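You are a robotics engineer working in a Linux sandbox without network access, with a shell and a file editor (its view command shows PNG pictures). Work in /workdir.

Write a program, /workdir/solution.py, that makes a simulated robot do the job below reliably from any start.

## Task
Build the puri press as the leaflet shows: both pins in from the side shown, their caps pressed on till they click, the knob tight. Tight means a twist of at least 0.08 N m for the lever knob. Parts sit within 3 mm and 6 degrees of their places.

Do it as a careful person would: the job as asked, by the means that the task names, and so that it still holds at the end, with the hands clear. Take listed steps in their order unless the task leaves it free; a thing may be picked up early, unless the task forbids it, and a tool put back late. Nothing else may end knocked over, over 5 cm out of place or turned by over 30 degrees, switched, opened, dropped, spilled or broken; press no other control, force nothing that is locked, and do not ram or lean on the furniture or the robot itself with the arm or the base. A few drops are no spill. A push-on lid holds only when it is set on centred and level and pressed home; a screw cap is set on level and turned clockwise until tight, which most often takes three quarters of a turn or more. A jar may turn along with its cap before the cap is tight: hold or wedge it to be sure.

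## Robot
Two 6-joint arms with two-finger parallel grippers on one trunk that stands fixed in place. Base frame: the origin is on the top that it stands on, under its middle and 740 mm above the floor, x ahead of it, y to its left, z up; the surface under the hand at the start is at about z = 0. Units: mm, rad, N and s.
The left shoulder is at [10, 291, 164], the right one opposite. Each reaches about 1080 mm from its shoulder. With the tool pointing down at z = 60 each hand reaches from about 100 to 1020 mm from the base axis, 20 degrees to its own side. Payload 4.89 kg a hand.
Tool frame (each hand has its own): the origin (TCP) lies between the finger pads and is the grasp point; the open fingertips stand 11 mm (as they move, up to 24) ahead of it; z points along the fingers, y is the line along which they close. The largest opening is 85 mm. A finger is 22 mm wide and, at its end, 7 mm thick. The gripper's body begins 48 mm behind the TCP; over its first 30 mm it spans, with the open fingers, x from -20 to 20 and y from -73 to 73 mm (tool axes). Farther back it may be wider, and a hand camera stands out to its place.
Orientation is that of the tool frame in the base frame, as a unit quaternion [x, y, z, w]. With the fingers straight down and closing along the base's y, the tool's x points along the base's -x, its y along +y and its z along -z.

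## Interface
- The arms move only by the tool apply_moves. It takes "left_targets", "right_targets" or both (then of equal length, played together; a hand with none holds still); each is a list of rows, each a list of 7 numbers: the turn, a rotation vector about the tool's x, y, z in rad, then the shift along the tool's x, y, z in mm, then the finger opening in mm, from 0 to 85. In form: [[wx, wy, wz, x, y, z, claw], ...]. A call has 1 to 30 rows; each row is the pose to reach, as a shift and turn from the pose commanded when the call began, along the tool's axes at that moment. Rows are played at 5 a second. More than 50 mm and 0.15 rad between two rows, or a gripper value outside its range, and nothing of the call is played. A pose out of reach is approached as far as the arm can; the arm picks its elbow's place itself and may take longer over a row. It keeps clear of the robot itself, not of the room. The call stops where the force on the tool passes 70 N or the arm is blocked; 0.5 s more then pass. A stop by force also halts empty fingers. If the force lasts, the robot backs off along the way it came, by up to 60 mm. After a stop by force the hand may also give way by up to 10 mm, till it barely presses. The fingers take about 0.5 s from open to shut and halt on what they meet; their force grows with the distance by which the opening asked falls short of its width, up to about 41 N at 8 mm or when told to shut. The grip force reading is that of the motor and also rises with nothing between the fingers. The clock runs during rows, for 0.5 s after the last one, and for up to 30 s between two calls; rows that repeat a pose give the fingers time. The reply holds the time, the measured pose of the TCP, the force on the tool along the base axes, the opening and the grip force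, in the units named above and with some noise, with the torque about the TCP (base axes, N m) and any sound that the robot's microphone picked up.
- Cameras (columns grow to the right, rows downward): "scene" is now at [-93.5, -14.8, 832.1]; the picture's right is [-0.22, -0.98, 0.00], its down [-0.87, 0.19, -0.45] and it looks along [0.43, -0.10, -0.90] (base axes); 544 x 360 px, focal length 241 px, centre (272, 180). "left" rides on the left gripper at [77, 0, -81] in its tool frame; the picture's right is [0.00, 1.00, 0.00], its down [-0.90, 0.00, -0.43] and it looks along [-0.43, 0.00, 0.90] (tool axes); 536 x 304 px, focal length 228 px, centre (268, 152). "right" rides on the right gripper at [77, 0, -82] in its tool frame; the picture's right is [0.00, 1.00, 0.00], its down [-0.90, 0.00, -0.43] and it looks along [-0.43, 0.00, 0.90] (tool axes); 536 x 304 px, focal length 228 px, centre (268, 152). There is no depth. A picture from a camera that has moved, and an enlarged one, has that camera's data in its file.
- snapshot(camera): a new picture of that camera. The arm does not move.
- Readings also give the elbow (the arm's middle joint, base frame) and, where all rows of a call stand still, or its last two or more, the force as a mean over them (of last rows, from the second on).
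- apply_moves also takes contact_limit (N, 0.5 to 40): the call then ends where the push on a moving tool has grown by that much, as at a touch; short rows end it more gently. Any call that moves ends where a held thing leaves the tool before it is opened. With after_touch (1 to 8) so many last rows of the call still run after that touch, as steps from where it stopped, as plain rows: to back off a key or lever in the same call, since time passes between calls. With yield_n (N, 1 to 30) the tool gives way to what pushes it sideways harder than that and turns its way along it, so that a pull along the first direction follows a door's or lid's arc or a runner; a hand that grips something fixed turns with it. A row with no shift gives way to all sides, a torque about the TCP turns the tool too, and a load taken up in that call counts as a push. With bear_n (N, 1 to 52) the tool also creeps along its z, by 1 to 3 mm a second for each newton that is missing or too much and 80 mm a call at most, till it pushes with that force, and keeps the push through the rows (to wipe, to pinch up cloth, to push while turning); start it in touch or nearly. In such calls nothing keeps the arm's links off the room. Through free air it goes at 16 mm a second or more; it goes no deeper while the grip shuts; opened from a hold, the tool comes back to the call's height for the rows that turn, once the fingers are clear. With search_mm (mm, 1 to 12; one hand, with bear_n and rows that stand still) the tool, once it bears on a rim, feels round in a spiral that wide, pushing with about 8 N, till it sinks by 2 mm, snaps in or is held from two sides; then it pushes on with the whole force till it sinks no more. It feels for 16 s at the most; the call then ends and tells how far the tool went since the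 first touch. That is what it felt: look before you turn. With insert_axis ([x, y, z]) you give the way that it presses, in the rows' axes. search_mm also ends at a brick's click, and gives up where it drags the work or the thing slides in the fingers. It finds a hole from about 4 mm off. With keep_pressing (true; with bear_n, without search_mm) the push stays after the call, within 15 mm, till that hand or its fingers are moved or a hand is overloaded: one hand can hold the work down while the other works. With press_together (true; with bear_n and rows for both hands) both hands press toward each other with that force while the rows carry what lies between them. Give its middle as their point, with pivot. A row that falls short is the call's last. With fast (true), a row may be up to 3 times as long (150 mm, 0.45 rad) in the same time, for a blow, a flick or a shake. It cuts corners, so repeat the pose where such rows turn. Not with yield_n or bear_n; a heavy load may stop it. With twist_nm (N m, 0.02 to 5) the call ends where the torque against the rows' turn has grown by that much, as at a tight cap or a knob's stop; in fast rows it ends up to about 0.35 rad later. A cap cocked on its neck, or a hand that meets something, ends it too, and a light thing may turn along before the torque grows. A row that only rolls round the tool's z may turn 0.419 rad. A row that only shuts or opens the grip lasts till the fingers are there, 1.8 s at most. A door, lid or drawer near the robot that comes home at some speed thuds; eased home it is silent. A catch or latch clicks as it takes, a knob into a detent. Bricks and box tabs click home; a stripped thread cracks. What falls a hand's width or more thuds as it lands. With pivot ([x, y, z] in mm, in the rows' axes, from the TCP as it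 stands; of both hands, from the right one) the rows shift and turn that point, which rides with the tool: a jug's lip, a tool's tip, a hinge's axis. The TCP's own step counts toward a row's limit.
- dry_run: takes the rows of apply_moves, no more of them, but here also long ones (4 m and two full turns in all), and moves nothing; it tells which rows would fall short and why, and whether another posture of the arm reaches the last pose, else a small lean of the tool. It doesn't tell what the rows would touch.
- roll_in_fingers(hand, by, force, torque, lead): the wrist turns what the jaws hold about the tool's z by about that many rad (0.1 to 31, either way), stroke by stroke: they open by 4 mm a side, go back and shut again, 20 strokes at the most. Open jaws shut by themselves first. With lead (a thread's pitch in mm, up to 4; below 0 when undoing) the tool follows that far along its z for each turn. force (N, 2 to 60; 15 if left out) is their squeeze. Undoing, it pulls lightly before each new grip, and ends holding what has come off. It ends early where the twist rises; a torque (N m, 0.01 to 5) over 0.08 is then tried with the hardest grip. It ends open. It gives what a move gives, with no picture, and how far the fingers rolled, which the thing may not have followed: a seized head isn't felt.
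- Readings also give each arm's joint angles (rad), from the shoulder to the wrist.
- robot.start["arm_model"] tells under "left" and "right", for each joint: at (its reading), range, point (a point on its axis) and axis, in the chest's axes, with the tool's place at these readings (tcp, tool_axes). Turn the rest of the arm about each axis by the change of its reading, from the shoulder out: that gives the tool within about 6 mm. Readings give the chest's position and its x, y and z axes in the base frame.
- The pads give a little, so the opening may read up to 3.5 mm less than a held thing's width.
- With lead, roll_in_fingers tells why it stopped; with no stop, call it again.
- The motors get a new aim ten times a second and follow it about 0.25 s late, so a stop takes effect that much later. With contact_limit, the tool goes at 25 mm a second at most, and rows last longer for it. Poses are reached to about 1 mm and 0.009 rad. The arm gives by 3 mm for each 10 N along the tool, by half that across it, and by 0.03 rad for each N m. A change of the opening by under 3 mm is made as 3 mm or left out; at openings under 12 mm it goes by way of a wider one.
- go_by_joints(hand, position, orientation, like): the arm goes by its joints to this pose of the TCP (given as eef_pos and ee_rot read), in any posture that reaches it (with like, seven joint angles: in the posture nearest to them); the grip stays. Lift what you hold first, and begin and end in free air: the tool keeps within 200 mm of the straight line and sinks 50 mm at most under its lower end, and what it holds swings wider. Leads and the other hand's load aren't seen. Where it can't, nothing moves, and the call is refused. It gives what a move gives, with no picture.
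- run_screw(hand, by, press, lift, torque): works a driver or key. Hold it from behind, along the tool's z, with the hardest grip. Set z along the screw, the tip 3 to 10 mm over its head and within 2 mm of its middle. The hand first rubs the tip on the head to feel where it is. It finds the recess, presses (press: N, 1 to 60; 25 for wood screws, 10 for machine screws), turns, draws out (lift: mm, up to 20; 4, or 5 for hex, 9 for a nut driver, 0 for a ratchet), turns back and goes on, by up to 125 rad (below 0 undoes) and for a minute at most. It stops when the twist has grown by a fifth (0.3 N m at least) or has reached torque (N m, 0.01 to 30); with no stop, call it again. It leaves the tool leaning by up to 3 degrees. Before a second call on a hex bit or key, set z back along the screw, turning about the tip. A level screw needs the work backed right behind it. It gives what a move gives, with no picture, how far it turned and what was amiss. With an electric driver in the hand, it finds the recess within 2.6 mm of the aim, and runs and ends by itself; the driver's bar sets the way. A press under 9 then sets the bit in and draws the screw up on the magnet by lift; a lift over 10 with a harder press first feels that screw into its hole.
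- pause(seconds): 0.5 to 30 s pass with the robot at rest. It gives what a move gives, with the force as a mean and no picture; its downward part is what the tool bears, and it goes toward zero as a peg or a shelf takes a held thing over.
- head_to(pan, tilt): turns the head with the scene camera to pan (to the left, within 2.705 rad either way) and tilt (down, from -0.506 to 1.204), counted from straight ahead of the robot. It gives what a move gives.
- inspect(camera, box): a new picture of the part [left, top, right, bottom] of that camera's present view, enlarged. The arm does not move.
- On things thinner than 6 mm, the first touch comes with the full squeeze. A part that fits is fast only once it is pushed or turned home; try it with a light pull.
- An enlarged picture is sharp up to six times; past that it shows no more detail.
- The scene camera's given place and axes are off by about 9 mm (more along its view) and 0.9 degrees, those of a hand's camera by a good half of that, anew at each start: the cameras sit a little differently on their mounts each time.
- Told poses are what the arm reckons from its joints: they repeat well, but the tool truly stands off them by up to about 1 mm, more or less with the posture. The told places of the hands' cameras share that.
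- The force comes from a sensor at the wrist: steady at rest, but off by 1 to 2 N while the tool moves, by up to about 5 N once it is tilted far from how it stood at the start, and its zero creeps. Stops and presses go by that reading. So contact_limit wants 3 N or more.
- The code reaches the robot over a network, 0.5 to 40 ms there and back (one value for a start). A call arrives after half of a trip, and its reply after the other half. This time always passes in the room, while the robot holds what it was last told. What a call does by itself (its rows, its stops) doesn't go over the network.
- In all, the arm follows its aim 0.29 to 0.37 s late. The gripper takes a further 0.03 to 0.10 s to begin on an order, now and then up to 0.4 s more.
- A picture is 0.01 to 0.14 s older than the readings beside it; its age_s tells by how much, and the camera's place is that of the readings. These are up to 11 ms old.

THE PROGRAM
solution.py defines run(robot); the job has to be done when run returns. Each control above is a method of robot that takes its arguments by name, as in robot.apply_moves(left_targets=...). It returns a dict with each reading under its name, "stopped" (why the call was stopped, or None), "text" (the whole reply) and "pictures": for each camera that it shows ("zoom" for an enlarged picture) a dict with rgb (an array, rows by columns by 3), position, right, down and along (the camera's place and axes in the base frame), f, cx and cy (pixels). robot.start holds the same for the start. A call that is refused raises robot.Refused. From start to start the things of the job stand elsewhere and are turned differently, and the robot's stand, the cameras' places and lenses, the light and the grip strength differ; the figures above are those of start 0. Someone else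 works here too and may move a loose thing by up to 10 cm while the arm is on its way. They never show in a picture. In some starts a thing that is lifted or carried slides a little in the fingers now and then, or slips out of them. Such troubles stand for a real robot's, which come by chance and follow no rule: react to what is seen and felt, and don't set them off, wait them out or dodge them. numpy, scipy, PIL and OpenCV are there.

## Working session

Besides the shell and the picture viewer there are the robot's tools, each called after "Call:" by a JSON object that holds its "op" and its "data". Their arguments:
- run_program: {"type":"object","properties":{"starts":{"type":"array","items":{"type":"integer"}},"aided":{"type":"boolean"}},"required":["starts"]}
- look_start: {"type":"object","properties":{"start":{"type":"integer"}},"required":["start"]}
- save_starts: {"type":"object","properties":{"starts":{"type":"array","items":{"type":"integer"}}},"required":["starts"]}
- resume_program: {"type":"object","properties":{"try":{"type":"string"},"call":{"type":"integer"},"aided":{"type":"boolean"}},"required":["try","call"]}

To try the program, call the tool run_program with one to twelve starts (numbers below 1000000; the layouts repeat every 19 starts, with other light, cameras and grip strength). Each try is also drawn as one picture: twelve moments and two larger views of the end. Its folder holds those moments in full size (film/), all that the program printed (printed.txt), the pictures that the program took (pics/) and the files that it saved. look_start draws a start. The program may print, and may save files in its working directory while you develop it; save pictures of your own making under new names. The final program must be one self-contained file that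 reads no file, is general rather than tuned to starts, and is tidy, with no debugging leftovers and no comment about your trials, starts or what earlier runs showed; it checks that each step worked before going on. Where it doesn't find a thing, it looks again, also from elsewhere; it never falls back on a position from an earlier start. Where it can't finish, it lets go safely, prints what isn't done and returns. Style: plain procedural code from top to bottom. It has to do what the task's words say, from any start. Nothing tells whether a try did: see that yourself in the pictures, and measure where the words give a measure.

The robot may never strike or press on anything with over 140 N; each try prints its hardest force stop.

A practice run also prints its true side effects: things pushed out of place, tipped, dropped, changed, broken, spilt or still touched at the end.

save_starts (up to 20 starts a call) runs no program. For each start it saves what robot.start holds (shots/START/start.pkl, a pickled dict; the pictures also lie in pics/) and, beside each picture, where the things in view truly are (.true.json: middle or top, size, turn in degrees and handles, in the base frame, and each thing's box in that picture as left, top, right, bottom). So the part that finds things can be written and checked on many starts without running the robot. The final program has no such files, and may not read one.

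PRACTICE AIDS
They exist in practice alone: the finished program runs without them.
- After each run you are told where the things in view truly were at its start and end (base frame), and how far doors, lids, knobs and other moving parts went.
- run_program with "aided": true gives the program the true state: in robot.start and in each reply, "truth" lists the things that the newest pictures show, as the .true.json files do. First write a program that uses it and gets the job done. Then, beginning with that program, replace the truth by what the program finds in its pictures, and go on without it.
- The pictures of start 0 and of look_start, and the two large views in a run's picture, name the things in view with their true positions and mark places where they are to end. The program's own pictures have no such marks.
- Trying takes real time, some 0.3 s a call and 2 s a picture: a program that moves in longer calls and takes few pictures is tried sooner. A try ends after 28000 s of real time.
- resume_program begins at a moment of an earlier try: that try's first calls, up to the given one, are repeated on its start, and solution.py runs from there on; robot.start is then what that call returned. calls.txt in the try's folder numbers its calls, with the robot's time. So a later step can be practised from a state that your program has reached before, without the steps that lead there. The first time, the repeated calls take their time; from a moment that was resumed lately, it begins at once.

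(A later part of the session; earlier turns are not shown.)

View /workdir/pics/all_scene.png

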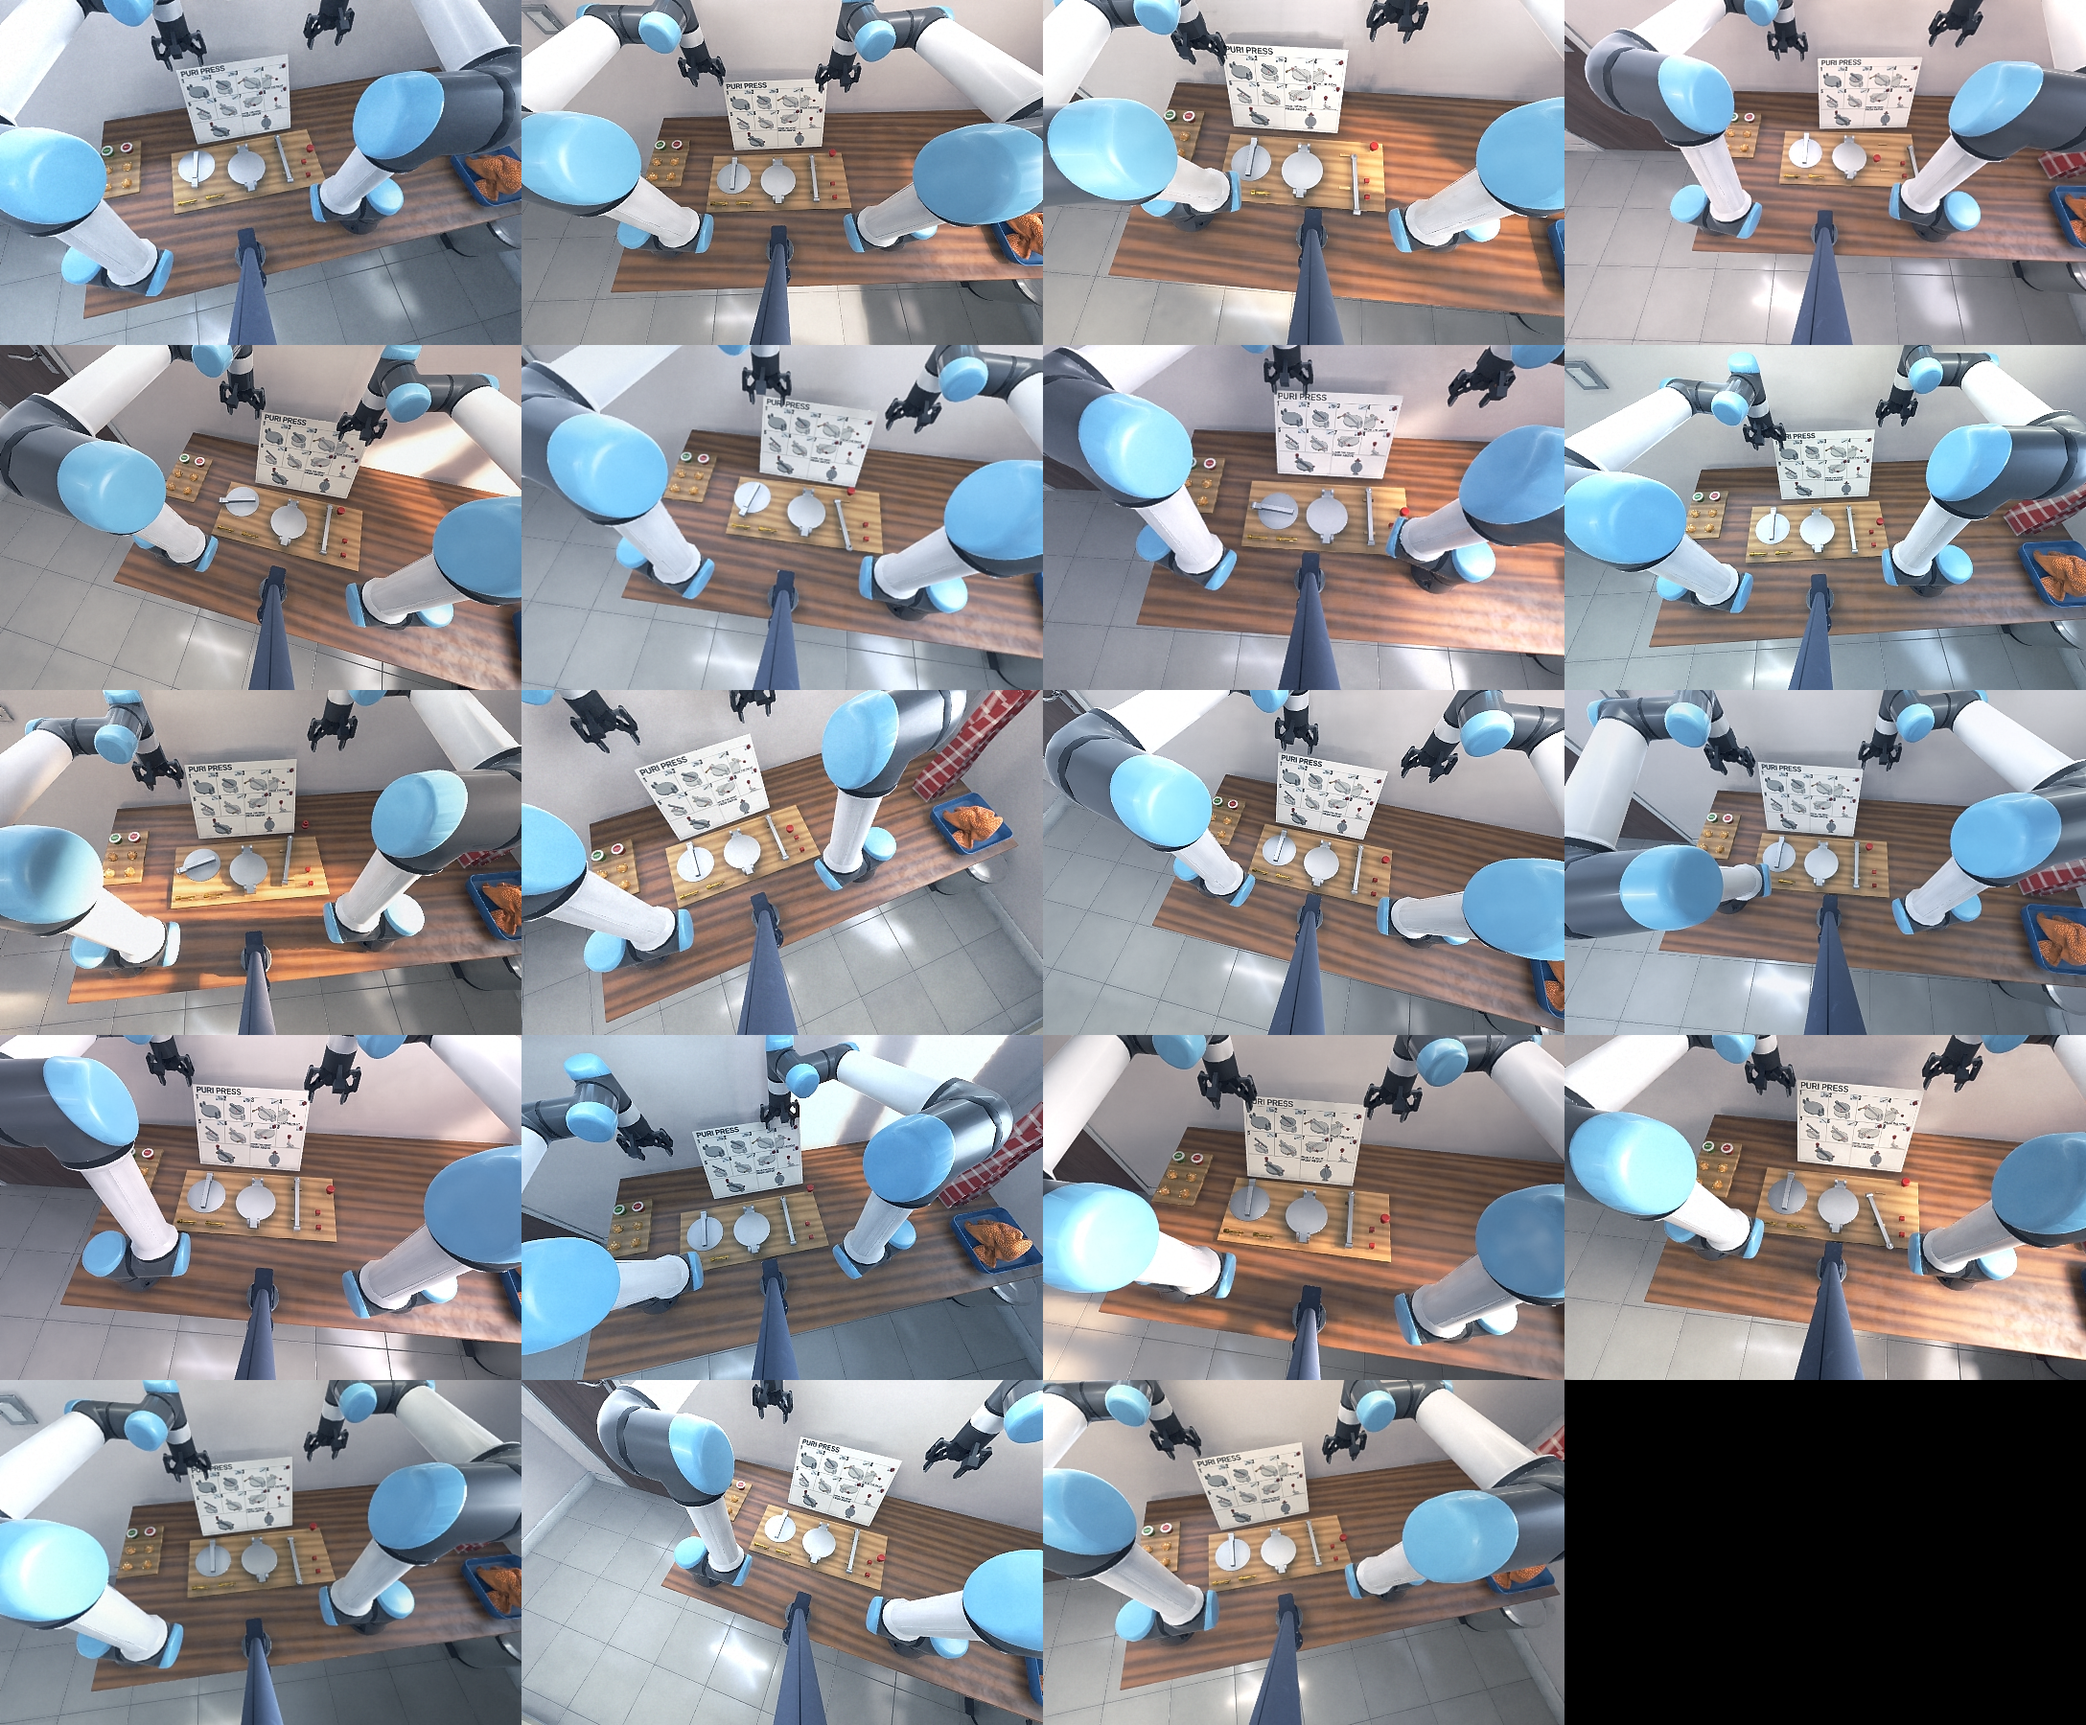

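```bash
cd /workdir; cat > solution.py <<'E'
import numpy as np, cv2
def save(name,p):
    cv2.imwrite(name+'.png',p['rgb'][:,:,::-1])
def run(robot):
    r=robot.inspect(camera='scene',box=[180,50,310,155]); print(r['text']); print(r['pictures']['zoom']['rgb'].shape,{k:v for k,v in r['pictures']['zoom'].items() if k!='rgb'})
    r=robot.inspect(camera='scene',box=[185,70,245,110])
    r=robot.inspect(camera='scene',box=[240,60,305,105])
    r=robot.inspect(camera='scene',box=[190,95,255,150])
    r=robot.inspect(camera='scene',box=[240,90,305,145])
    r=robot.inspect(camera='scene',box=[175,130,345,230])
    r=robot.inspect(camera='left',box=[0,50,320,230])
    r=robot.inspect(camera='right',box=[300,50,536,230])
E
```

```text
(no output)
```

Call:
{"op": "run_program", "data": {"starts": [0], "aided": true}}

```text
start 0: the program ran to its end; ended at 0 s after 8 calls; force stops 0; side effects: none; picture: runs/002_start0/film.png
truly, at the start (base frame, mm): press plate middle [375.0, 150.0, 25.0], turned 82.0 degrees; press lever middle [343.0, -205.0, 33.0], turned -90.0 degrees; hinge pin middle [237.0, 193.0, 26.0], turned -85.0 degrees; hinge pin middle [237.0, 89.0, 26.0], turned -85.0 degrees; lever knob middle [361.0, -325.0, 28.0], turned 124.0 degrees; puri press leaflet middle [599.0, -74.0, 133.0], turned -90.0 degrees; press base middle [332.0, -50.0, 45.0], turned -90.0 degrees; small bamboo board middle [340.0, -50.0, 13.0], turned -90.0 degrees
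truly, at the end (base frame, mm): press plate middle [375.0, 150.0, 25.0], turned 82.0 degrees; press lever middle [343.0, -205.0, 33.0], turned -90.0 degrees; hinge pin middle [237.0, 193.0, 26.0], turned -85.0 degrees; hinge pin middle [237.0, 89.0, 26.0], turned -85.0 degrees; lever knob middle [361.0, -325.0, 28.0], turned 124.0 degrees; puri press leaflet middle [599.0, -74.0, 133.0], turned -90.0 degrees; press base middle [332.0, -50.0, 45.0], turned -90.0 degrees; small bamboo board middle [340.0, -50.0, 13.0], turned -90.0 degrees
3.43 times; it has an f, cx and cy of its own
(360, 544, 3) {'position': array([-93.5, -14.7, 832.1]), 'right': array([-0.2159, -0.9764,  0.    ]), 'down': array([-0.8744,  0.1934, -0.445 ]), 'along': array([ 0.4345, -0.0961, -0.8955]), 'f': 825.3, 'cx': 364.6, 'cy': 445.7, 'age_s': 0.065}
```

```bash
cd /workdir; ls -R runs/002_start0; cat runs/002_start0/calls.txt; cat runs/002_start0/printed.txt; python3 -c "
from PIL import Image
import glob
f=sorted(glob.glob('runs/002_start0/pics/*zoom*.png'))
print(f)
W=Image.new('RGB',(544*3,360*3))
for i,x in enumerate(f): W.paste(Image.open(x),(544*(i%3),360*(i//3)))
W.save('pics/m.png')
"
```

```text
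runs/002_start0:
calls.txt
film
film.png
pics
printed.txt
solution.py

runs/002_start0/film:
00_0s.png
01_0s.png
02_0s.png
03_0s.png
04_0s.png
05_0s.png
06_0s.png
07_0s.png
08_0s.png
09_0s.png
10_0s.png
11_0s.png

runs/002_start0/pics:
000_left.json
000_left.png
000_right.json
000_right.png
000_scene.json
000_scene.png
001_zoom.json
001_zoom.png
002_zoom.json
002_zoom.png
003_zoom.json
003_zoom.png
004_zoom.json
004_zoom.png
005_zoom.json
005_zoom.png
006_zoom.json
006_zoom.png
007_zoom.json
007_zoom.png
008_zoom.json
008_zoom.png
1 0.0 s inspect
2 0.1 s inspect
3 0.1 s inspect
4 0.2 s inspect
5 0.2 s inspect
6 0.2 s inspect
7 0.3 s inspect
8 0.3 s inspect
3.43 times; it has an f, cx and cy of its own
(360, 544, 3) {'position': array([-93.5, -14.7, 832.1]), 'right': array([-0.2159, -0.9764,  0.    ]), 'down': array([-0.8744,  0.1934, -0.445 ]), 'along': array([ 0.4345, -0.0961, -0.8955]), 'f': 825.3, 'cx': 364.6, 'cy': 445.7, 'age_s': 0.065}
['runs/002_start0/pics/001_zoom.png', 'runs/002_start0/pics/002_zoom.png', 'runs/002_start0/pics/003_zoom.png', 'runs/002_start0/pics/004_zoom.png', 'runs/002_start0/pics/005_zoom.png', 'runs/002_start0/pics/006_zoom.png', 'runs/002_start0/pics/007_zoom.png', 'runs/002_start0/pics/008_zoom.png']
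```

View /workdir/pics/m.png

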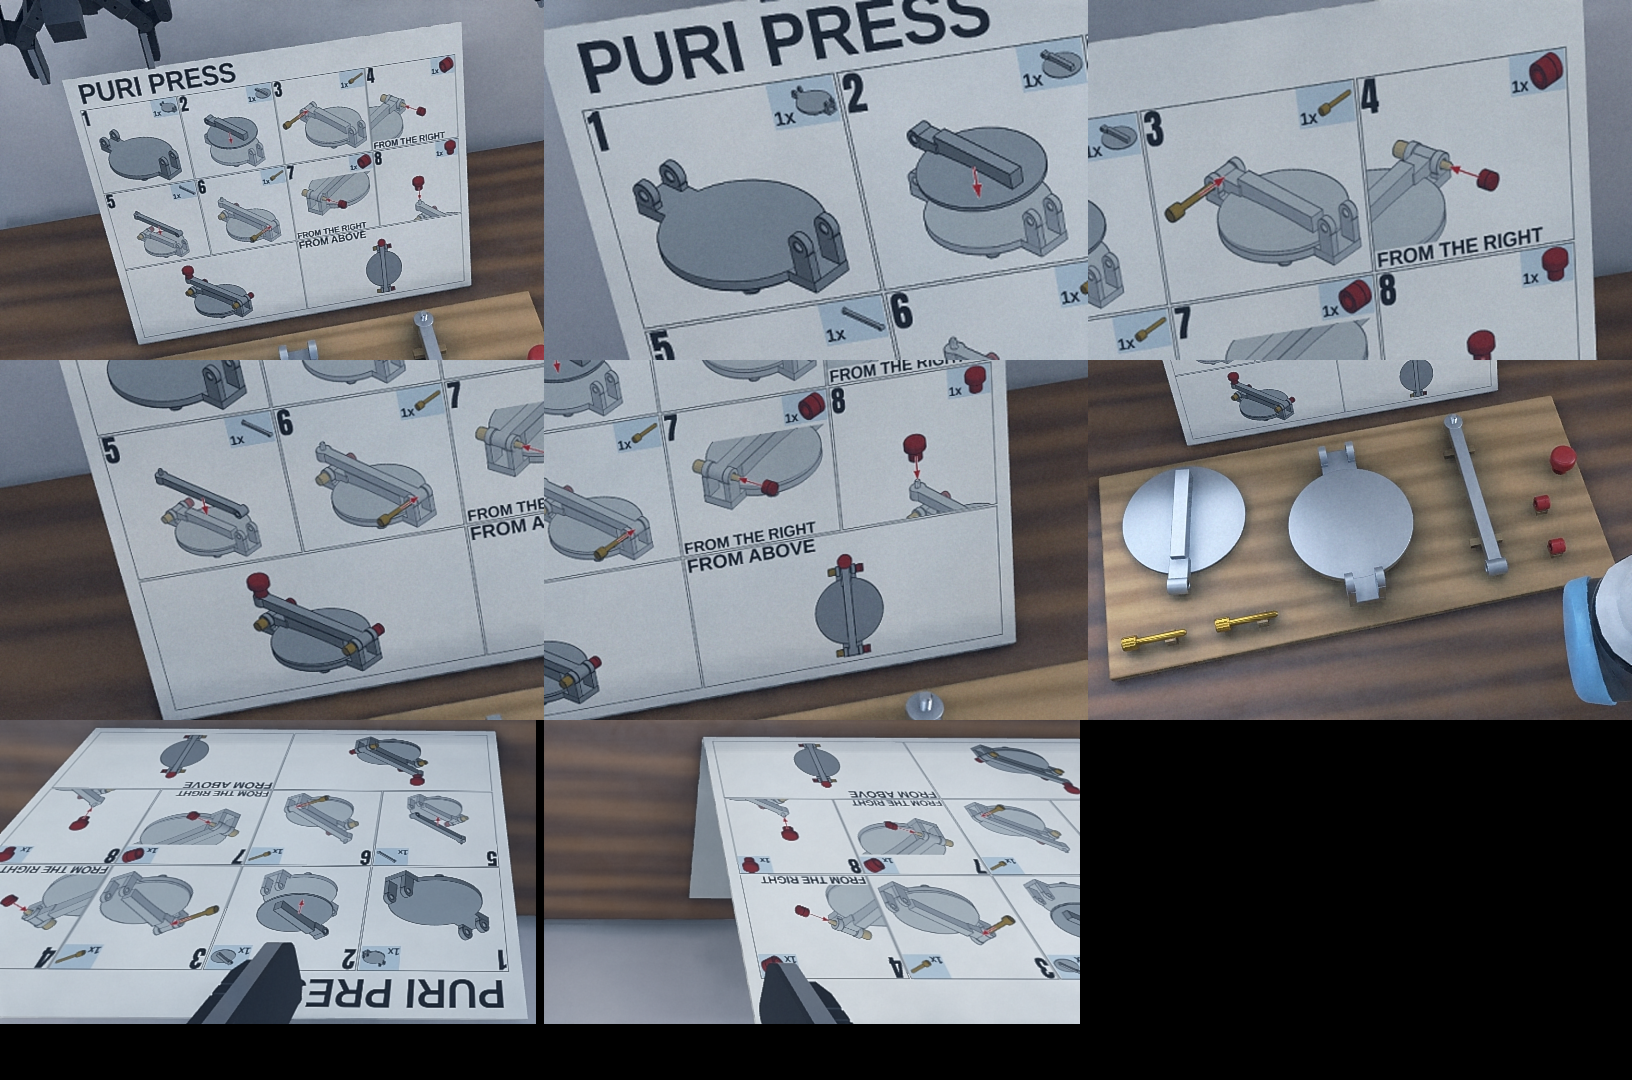

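View /workdir/runs/002_start0/film.png

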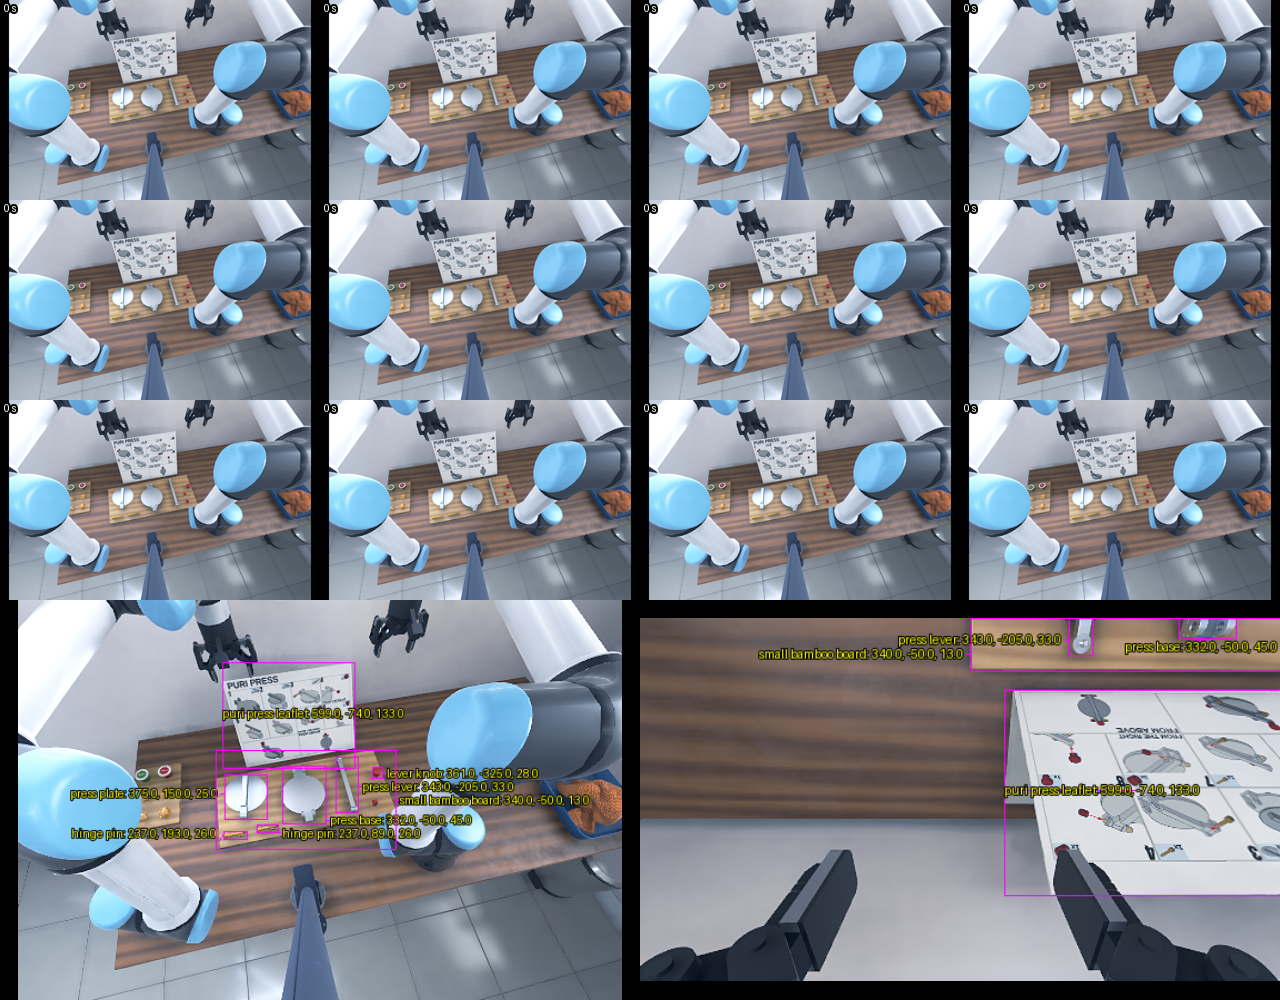

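```bash
mkdir -p /workdir/dev; cd /workdir; cat > dev/base0.py <<'E'
import numpy as np, cv2, pickle
from scipy.spatial.transform import Rotation as Rot
S={}
DOWN=np.diag([-1.,1,-1])
def rz(a): return Rot.from_rotvec([0,0,a]).as_matrix()
def ry(a): return Rot.from_rotvec([0,a,0]).as_matrix()
def rx(a): return Rot.from_rotvec([a,0,0]).as_matrix()
def pose(h):
    r=S['r']; return np.array(r[h+'_eef_pos'],float),Rot.from_quat(r[h+'_ee_rot']).as_matrix()
def move(robot,h,p,R,op=85,step=40,astep=0.13,**kw):
    for it in range(4):
        p0,R0=pose(h)
        d=R0.T@(np.array(p,float)-p0); w=Rot.from_matrix(R0.T@R).as_rotvec()
        n=int(max(1,np.ceil(np.linalg.norm(d)/step),np.ceil(np.linalg.norm(w)/astep)))
        rows=[list(w*i/n)+list(d*i/n)+[op] for i in range(1,n+1)][:29]
        rows.append(rows[-1])
        S['r']=robot.apply_moves(**{h+'_targets':[[float(x) for x in r] for r in rows]},**kw)
        if n<=29: break
    p1,R1=pose(h)
    print('move',h,np.round(p,1),'err',np.round(p1-p,1),np.round(Rot.from_matrix(R1@R.T).as_rotvec(),4),S['r']['stopped'],list(S['r'].get('pictures',{})), np.round(S['r'][h+'_joint angles'],2))
    return S['r']
CAMP=np.array([77.,0,-81]); CAMA=np.array([-0.4306,0,0.9026])
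def view(robot,h,target,R,dist):
    p=np.array(target)-R@CAMA*dist-R@CAMP
    return move(robot,h,p,R)
def proj(c,P):
    d=np.array(P)-c['position']; z=d@c['along']
    return np.stack([c['cx']+c['f']*(d@c['right'])/z,c['cy']+c['f']*(d@c['down'])/z],-1)
def zoom(robot,h,P,k):
    c=S['r']['pictures'][h] if h in S['r'].get('pictures',{}) else robot.snapshot(camera=h)['pictures'][h]
    u,v=proj(c,P); w,hh=268/k,152/k
    u=np.clip(u,w,536-w); v=np.clip(v,hh,304-hh)
    return robot.inspect(camera=h,box=[float(u-w),float(v-hh),float(u+w),float(v+hh)])
E
cat dev/base0.py > solution.py; cat >> solution.py <<'E'
def run(robot):
    S['r']=robot.start
    print(robot.start['truth'])
    move(robot,'right',[400,-400,330],DOWN)
    move(robot,'left',[400,200,330],DOWN)
    h='left'
    view(robot,h,[370,150,25],DOWN,230); print(S['r']['text']); zoom(robot,h,[370,150,25],1.5)
    view(robot,h,[237,140,25],DOWN,170); zoom(robot,h,[237,193,26],3); zoom(robot,h,[237,89,26],3)
    view(robot,h,[332,-50,45],DOWN,250); zoom(robot,h,[420,-50,45],4); zoom(robot,h,[240,-50,60],4)
    R=rz(-np.pi/2)@DOWN
    view(robot,h,[332,-50,45],rx(-0.4)@R,220); zoom(robot,h,[420,-50,45],4); zoom(robot,h,[240,-50,60],4)
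    view(robot,h,[332,150,25],rx(-0.4)@R,220); zoom(robot,h,[300,160,25],4); zoom(robot,h,[370,150,25],1.5)
    move(robot,'left',[400,250,330],DOWN)
    h='right'
    view(robot,h,[343,-205,33],DOWN,250); zoom(robot,h,[443,-205,40],5); zoom(robot,h,[243,-205,33],5)
    view(robot,h,[300,-290,25],DOWN,170); zoom(robot,h,[361,-325,28],4); zoom(robot,h,[309,-283,28],5);zoom(robot,h,[249,-283,28],5)
    R=rz(np.pi/2)@DOWN
    view(robot,h,[300,-290,25],rx(0.4)@R,190); zoom(robot,h,[361,-325,28],4); zoom(robot,h,[309,-283,28],5);zoom(robot,h,[249,-283,28],5)
    view(robot,h,[343,-205,33],rx(0.4)@R,220); zoom(robot,h,[443,-205,40],5); zoom(robot,h,[243,-205,33],5)
    print(S['r']['truth'])
E
cat > dev/mont.py <<'E'
import sys,glob
from PIL import Image,ImageDraw
def mont(files,out,cols=3,sc=1.0):
    ims=[Image.open(f).convert('RGB') for f in files]
    w=int(max(i.width for i in ims)*sc); h=int(max(i.height for i in ims)*sc)
    W=Image.new('RGB',(w*cols,h*((len(ims)+cols-1)//cols)))
    for i,(x,f) in enumerate(zip(ims,files)):
        if sc!=1: x=x.resize((int(x.width*sc),int(x.height*sc)),Image.LANCZOS)
        ImageDraw.Draw(x).text((3,3),f.split('/')[-1][:-4],fill=(255,255,0))
        W.paste(x,(w*(i%cols),h*(i//cols)))
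    W.save(out)
if __name__=='__main__':
    import os
    mont(sys.argv[2:],'/workdir/pics/m.png',int(sys.argv[1]),float(os.environ.get('SC',1)))
E
```

```text
(no output)
```

Call:
{"op": "run_program", "data": {"starts": [0], "aided": true}}

```text
start 0: the program ran to its end; ended at 28 s after 50 calls; force stops 0; side effects: none; picture: runs/003_start0/film.png
truly, at the start (base frame, mm): press plate middle [375.0, 150.0, 25.0], turned 82.0 degrees; press lever middle [343.0, -205.0, 33.0], turned -90.0 degrees; hinge pin middle [237.0, 193.0, 26.0], turned -85.0 degrees; hinge pin middle [237.0, 89.0, 26.0], turned -85.0 degrees; lever knob middle [361.0, -325.0, 28.0], turned 124.0 degrees; puri press leaflet middle [599.0, -74.0, 133.0], turned -90.0 degrees; press base middle [332.0, -50.0, 45.0], turned -90.0 degrees; small bamboo board middle [340.0, -50.0, 13.0], turned -90.0 degrees
truly, at the end (base frame, mm): press plate middle [375.0, 150.0, 25.0], turned 82.0 degrees; press lever middle [343.0, -205.0, 33.0], turned -90.0 degrees; hinge pin middle [237.0, 193.0, 26.0], turned -85.0 degrees; hinge pin middle [237.0, 89.0, 26.0], turned -85.0 degrees; lever knob middle [361.0, -325.0, 28.0], turned 124.0 degrees; pin cap middle [249.0, -283.0, 28.0], turned 0.0 degrees; pin cap middle [309.0, -283.0, 28.0], turned 0.0 degrees; press base middle [332.0, -50.0, 45.0], turned -90.0 degrees; small bamboo board middle [340.0, -50.0, 13.0], turned -90.0 degrees; puri press leaflet middle [599.0, -74.0, 133.0], turned -90.0 degrees; egg pakoda middle [368.0, 421.0, 25.0], turned 160.0 degrees; egg pakoda middle [444.0, 421.0, 25.0], turned -60.0 degrees; red chutney pot middle [528.0, 421.0, 26.0], turned -90.0 degrees; platter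 middle [450.0, 460.0, 6.0], turned -90.0 degrees; egg pakoda middle [368.0, 499.0, 25.0], turned 90.0 degrees; egg pakoda middle [444.0, 499.0, 25.0], turned -130.0 degrees
  2.11  1.57 -0.02]
move right [ 300.  -329.7  106.5] err [-0.3 -0.2 -0.2] [-0.0044  0.0014 -0.0069] None [] [-0.61 -0.67  0.    2.62  1.72  1.25 -2.21]
move right [ 343.  -267.1  134.4] err [0.4 0.9 0.1] [-0.0027  0.0042  0.0008] None [] [-0.27 -0.47  0.    2.5   1.91  1.19 -1.86]
[{'name': 'press plate', 'centre': [375.0, 150.0, 25.0], 'size': [150.0, 178.0, 26.0], 'yaw': 82.0, 'tilt': 0, 'foot_top_z': [12.0, 38.0]}, {'name': 'press lever', 'centre': [343.0, -205.0, 33.0], 'size': [24.0, 227.0, 30.0], 'yaw': -90.0, 'tilt': 0, 'foot_top_z': [18.0, 48.0]}, {'name': 'hinge pin', 'centre': [237.0, 193.0, 26.0], 'size': [16.0, 16.0, 70.0], 'yaw': -85.0, 'tilt': 90, 'foot_top_z': [18.0, 34.0]}, {'name': 'hinge pin', 'centre': [237.0, 89.0, 26.0], 'size': [16.0, 16.0, 70.0], 'yaw': -85.0, 'tilt': 90, 'foot_top_z': [18.0, 34.0]}, {'name': 'lever knob', 'centre': [361.0, -325.0, 28.0], 'size': [32.0, 32.0, 32.0], 'yaw': 124.0, 'tilt': 0, 'foot_top_z': [12.0, 44.0]}, {'name': 'pin cap', 'centre': [249.0, -283.0, 28.0], 'size': [18.0, 18.0, 16.0], 'yaw': 0.0, 'tilt': 90, 'foot_top_z': [18.0, 38.0]}, {'name': 'pin cap', 'centre': [309.0, -283.0, 28.0], 'size': [18.0, 18.0, 16.0], 'yaw': 0.0, 'tilt': 90, 'foot_top_z': [18.0, 38.0]}, {'name': 'press base', 'centre': [332.0, -50.0, 45.0], 'size': [150.0, 208.0, 65.0], 'yaw': -90.0, 'tilt': 0, 'foot_top_z': [12.0, 77.0]}, {'name': 'small bamboo board', 'centre': [340.0, -50.0, 13.0], 'size': [600.0, 270.0, 26.0], 'yaw': -90.0, 'tilt': 0, 'foot_top_z': [0.0, 26.0]}, {'name': 'puri press leaflet', 'centre': [599.0, -74.0, 133.0], 'size': [420.0, 193.0, 265.0], 'yaw':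 -90.0, 'tilt': 0, 'foot_top_z': [0.0, 265.0]}, {'name': 'egg pakoda', 'centre': [368.0, 421.0, 25.0], 'size': [42.0, 38.0, 26.0], 'yaw': 160.0, 'tilt': 0, 'foot_top_z': [12.0, 38.0]}, {'name': 'egg pakoda', 'centre': [444.0, 421.0, 25.0], 'size': [42.0, 38.0, 26.0], 'yaw': -60.0, 'tilt': 0, 'foot_top_z': [12.0, 38.0]}, {'name': 'red chutney pot', 'centre': [528.0, 421.0, 26.0], 'size': [46.0, 46.0, 27.0], 'yaw': -90.0, 'tilt': 0, 'foot_top_z': [12.0, 39.0]}, {'name': 'platter', 'centre': [450.0, 460.0, 6.0], 'size': [165.0, 250.0, 12.0], 'yaw': -90.0, 'tilt': 0, 'foot_top_z': [0.0, 12.0]}, {'name': 'egg pakoda', 'centre': [368.0, 499.0, 25.0], 'size': [42.0, 38.0, 26.0], 'yaw': 90.0, 'tilt': 0, 'foot_top_z': [12.0, 38.0]}, {'name': 'egg pakoda', 'centre': [444.0, 499.0, 25.0], 'size': [42.0, 38.0, 26.0], 'yaw': -130.0, 'tilt': 0, 'foot_top_z': [12.0, 38.0]}]
```

```bash
cd /workdir; grep -v "^\[{" runs/003_start0/printed.txt | cut -c1-200; ls runs/003_start0/pics/*.png | xargs -n1 basename | tr '\n' ' '; python3 dev/mont.py 3 $(ls runs/003_start0/pics/*.png | sed -n 4,18p)
```

```text
move right [ 400 -400  330] err [-0.4  0.1  0. ] [-0.004 -0.002  0.002] None [] [-0.34 -0.44  0.    1.95  1.52  1.57 -0.35]
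move left [400 200 330] err [ 0.4 -0.3 -0.4] [-0.002  0.     0.   ] None [] [ 0.24 -0.26  0.    1.84  1.58  1.57  0.24]
move left [348.  150.  151.6] err [-0.6  0.5 -0.4] [0. 0. 0.] None [] [ 0.41 -0.17  0.    2.25  2.07  1.57  0.41]
clock: 5.3
left_eef_pos: [347.4, 150.5, 151.2]
left_ee_rot: [0.0, 1.0, 0.0, 0.0]
left_contact_force: [0.6, 0.0, -0.3]
left_torque: [0.01, 0.1, 0.01]
left_opening: 85.2
left_grasp_force: 0.1
left_joint angles: [0.407, -0.173, 0.0, 2.246, 2.073, 1.571, 0.407]
left_elbow: [-10.0, 442.1, 583.1]
right_eef_pos: [399.6, -399.9, 330.0]
right_ee_rot: [-0.001, 1.0, -0.002, 0.001]
right_contact_force: [0.5, -0.4, -1.0]
right_torque: [0.07, 0.06, 0.01]
right_opening: 85.2
right_grasp_force: 0.0
right_joint angles: [-0.344, -0.435, 0.0, 1.948, 1.517, 1.573, -0.344]
right_elbow: [-106.0, -353.2, 549.9]
left joints allow a turn about the tool's z of: [3.316, -2.618]
chest position: [0.1, -0.0, 163.9]
chest axes: [[1.0, 0.0, 0.0], [0.0, 1.0, 0.0], [0.0, 0.0, 1.0]]
head pan, tilt: [-0.218, 1.11]
move left [240.8 140.   97.4] err [0.1 0.2 0.9] [ 0.    -0.002  0.   ] None [] [ 0.58 -0.26  0.    2.47  2.21  1.57  0.58]
move left [301.4 -50.  189.6] err [ 0.  -0.6 -0.9] [0. 0. 0.] None [] [0.84 0.12 0.   1.86 1.98 1.57 0.84]
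move left [332.   12.1 146.4] err [0.6 0.3 0.4] [ 0.0041  0.0028 -0.0006] None [] [ 0.53 -0.03  0.    2.26  2.44  1.23 -1.01]
move left [332.  212.1 126.4] err [-0.3 -0.3 -0.6] [-0.0014  0.0006  0.0028] None [] [-0.08 -0.43  0.    2.53  2.07  1.17 -1.65]
move left [400 250 330] err [-0.4  0.2  0.3] [-0.002 -0.006 -0.002] None [] [ 0.1  -0.33  0.    1.89  1.56  1.57  0.1 ]
move right [ 312.4 -205.   177.6] err [-0.2  0.8  1.3] [0.004 0.    0.   ] None [] [ 0.29 -0.4   0.    2.32  1.92  1.57  0.29]
move right [ 303.8 -290.    97.4] err [-0.3  0.4 -0. ] [0.006 0.    0.002] None [] [-0.02 -0.48  0.    2.59  2.11  1.57 -0.02]
move right [ 300.  -329.7  106.5] err [-0.3 -0.2 -0.2] [-0.0044  0.0014 -0.0069] None [] [-0.61 -0.67  0.    2.62  1.72  1.25 -2.21]
move right [ 343.  -267.1  134.4] err [0.4 0.9 0.1] [-0.0027  0.0042  0.0008] None [] [-0.27 -0.47  0.    2.5   1.91  1.19 -1.86]
000_left.png 000_right.png 000_scene.png 005_left.png 006_zoom.png 008_left.png 009_zoom.png 010_left.png 011_zoom.png 013_left.png 014_zoom.png 015_left.png 016_zoom.png 019_left.png 020_zoom.png 021_left.png 022_zoom.png 024_left.png 025_zoom.png 026_left.png 027_zoom.png 031_right.png 032_zoom.png 033_right.png 034_zoom.png 036_right.png 037_zoom.png 038_right.png 039_zoom.png 040_right.png 041_zoom.png 044_right.png 045_zoom.png 046_right.png 047_zoom.png 048_right.png 049_zoom.png 051_right.png 052_zoom.png 053_right.png 054_zoom.png 
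```

View /workdir/pics/m.png

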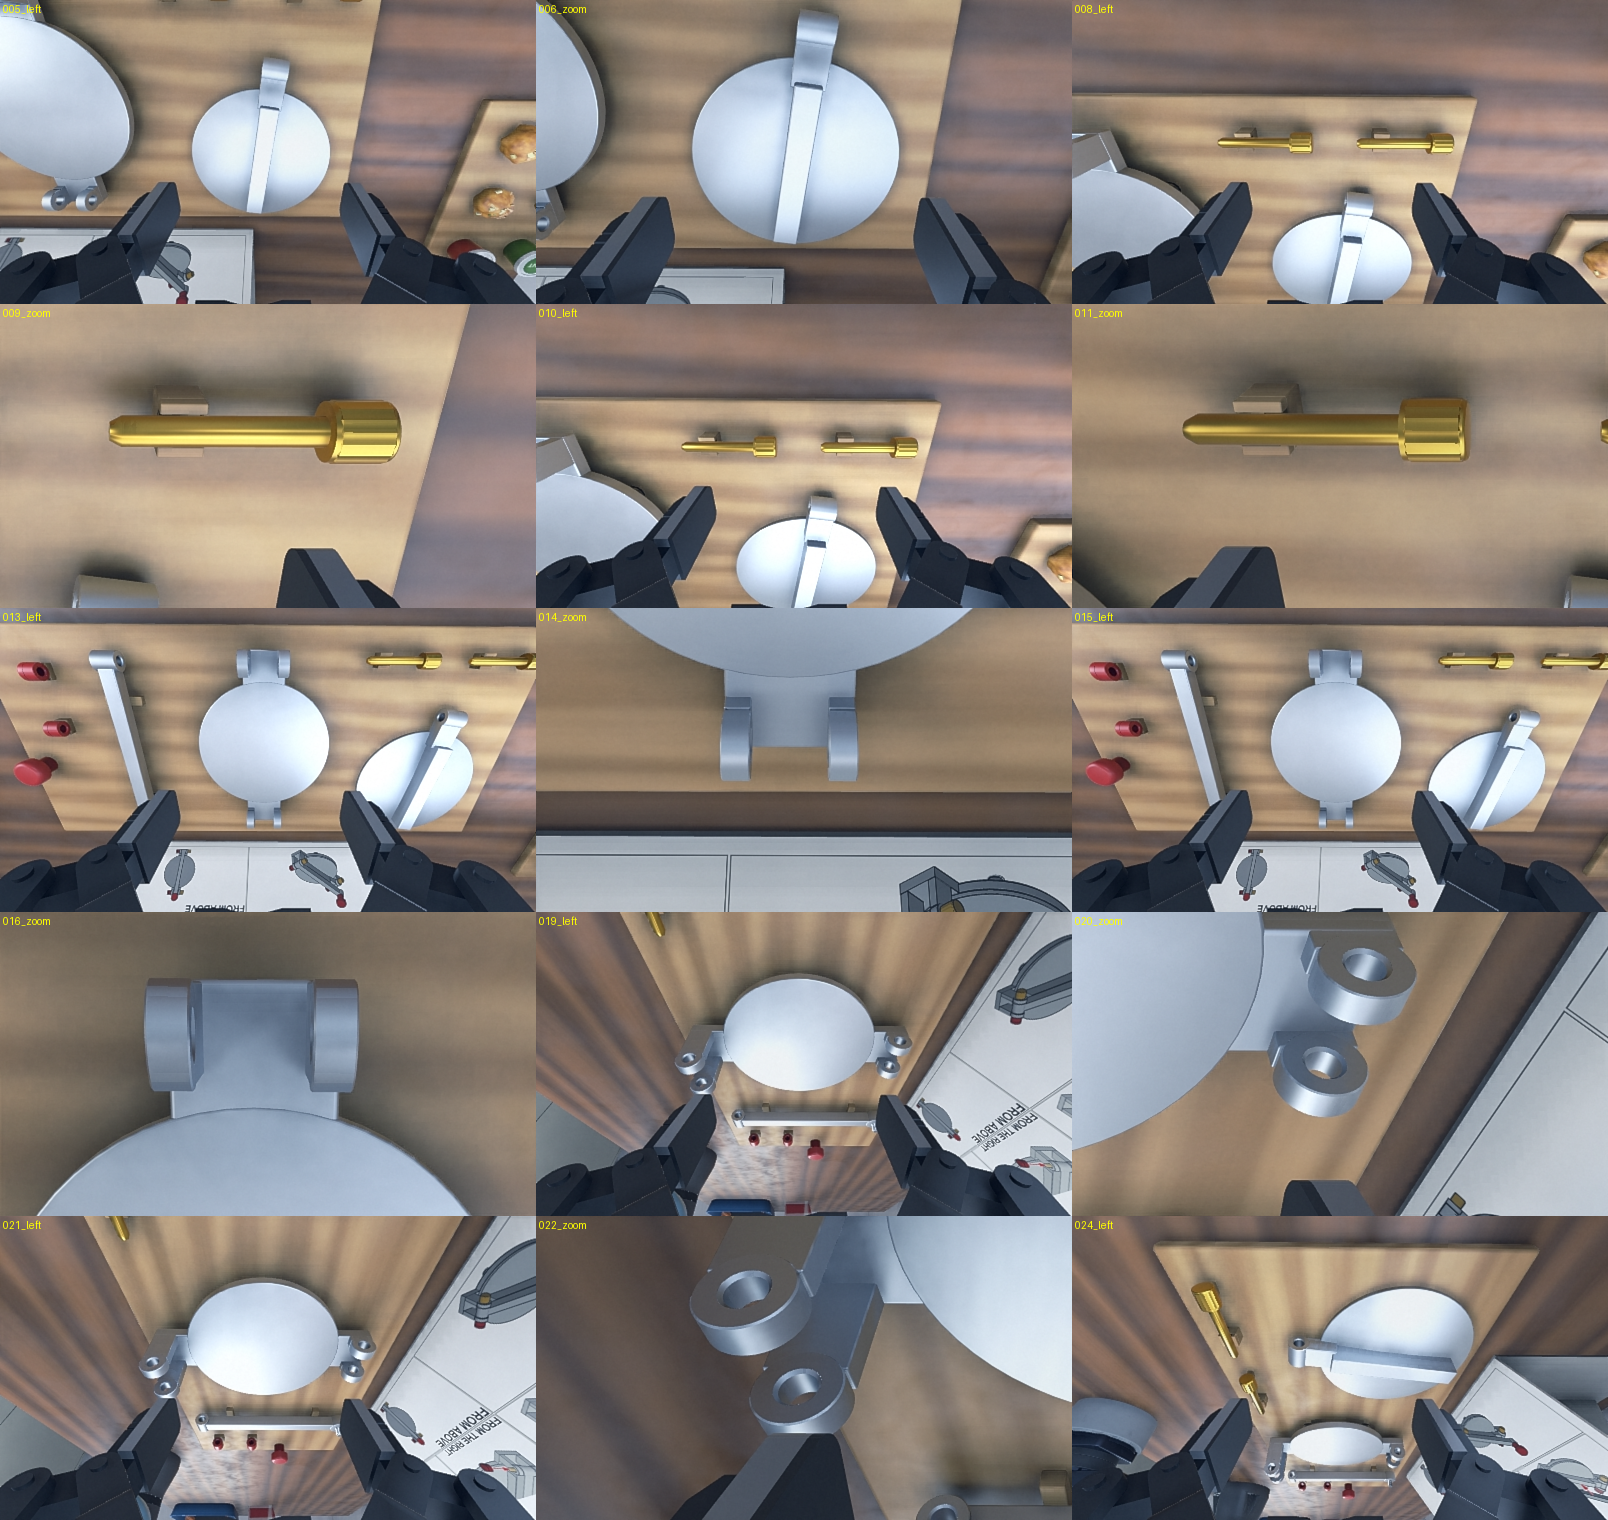

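```bash
cd /workdir; P=runs/003_start0/pics; python3 dev/mont.py 3 $P/025_zoom.png $P/027_zoom.png $P/031_right.png $P/032_zoom.png $P/034_zoom.png $P/036_right.png $P/037_zoom.png $P/039_zoom.png $P/041_zoom.png $P/044_right.png $P/045_zoom.png $P/047_zoom.png $P/051_right.png $P/052_zoom.png $P/054_zoom.png
```

```text
(no output)
```

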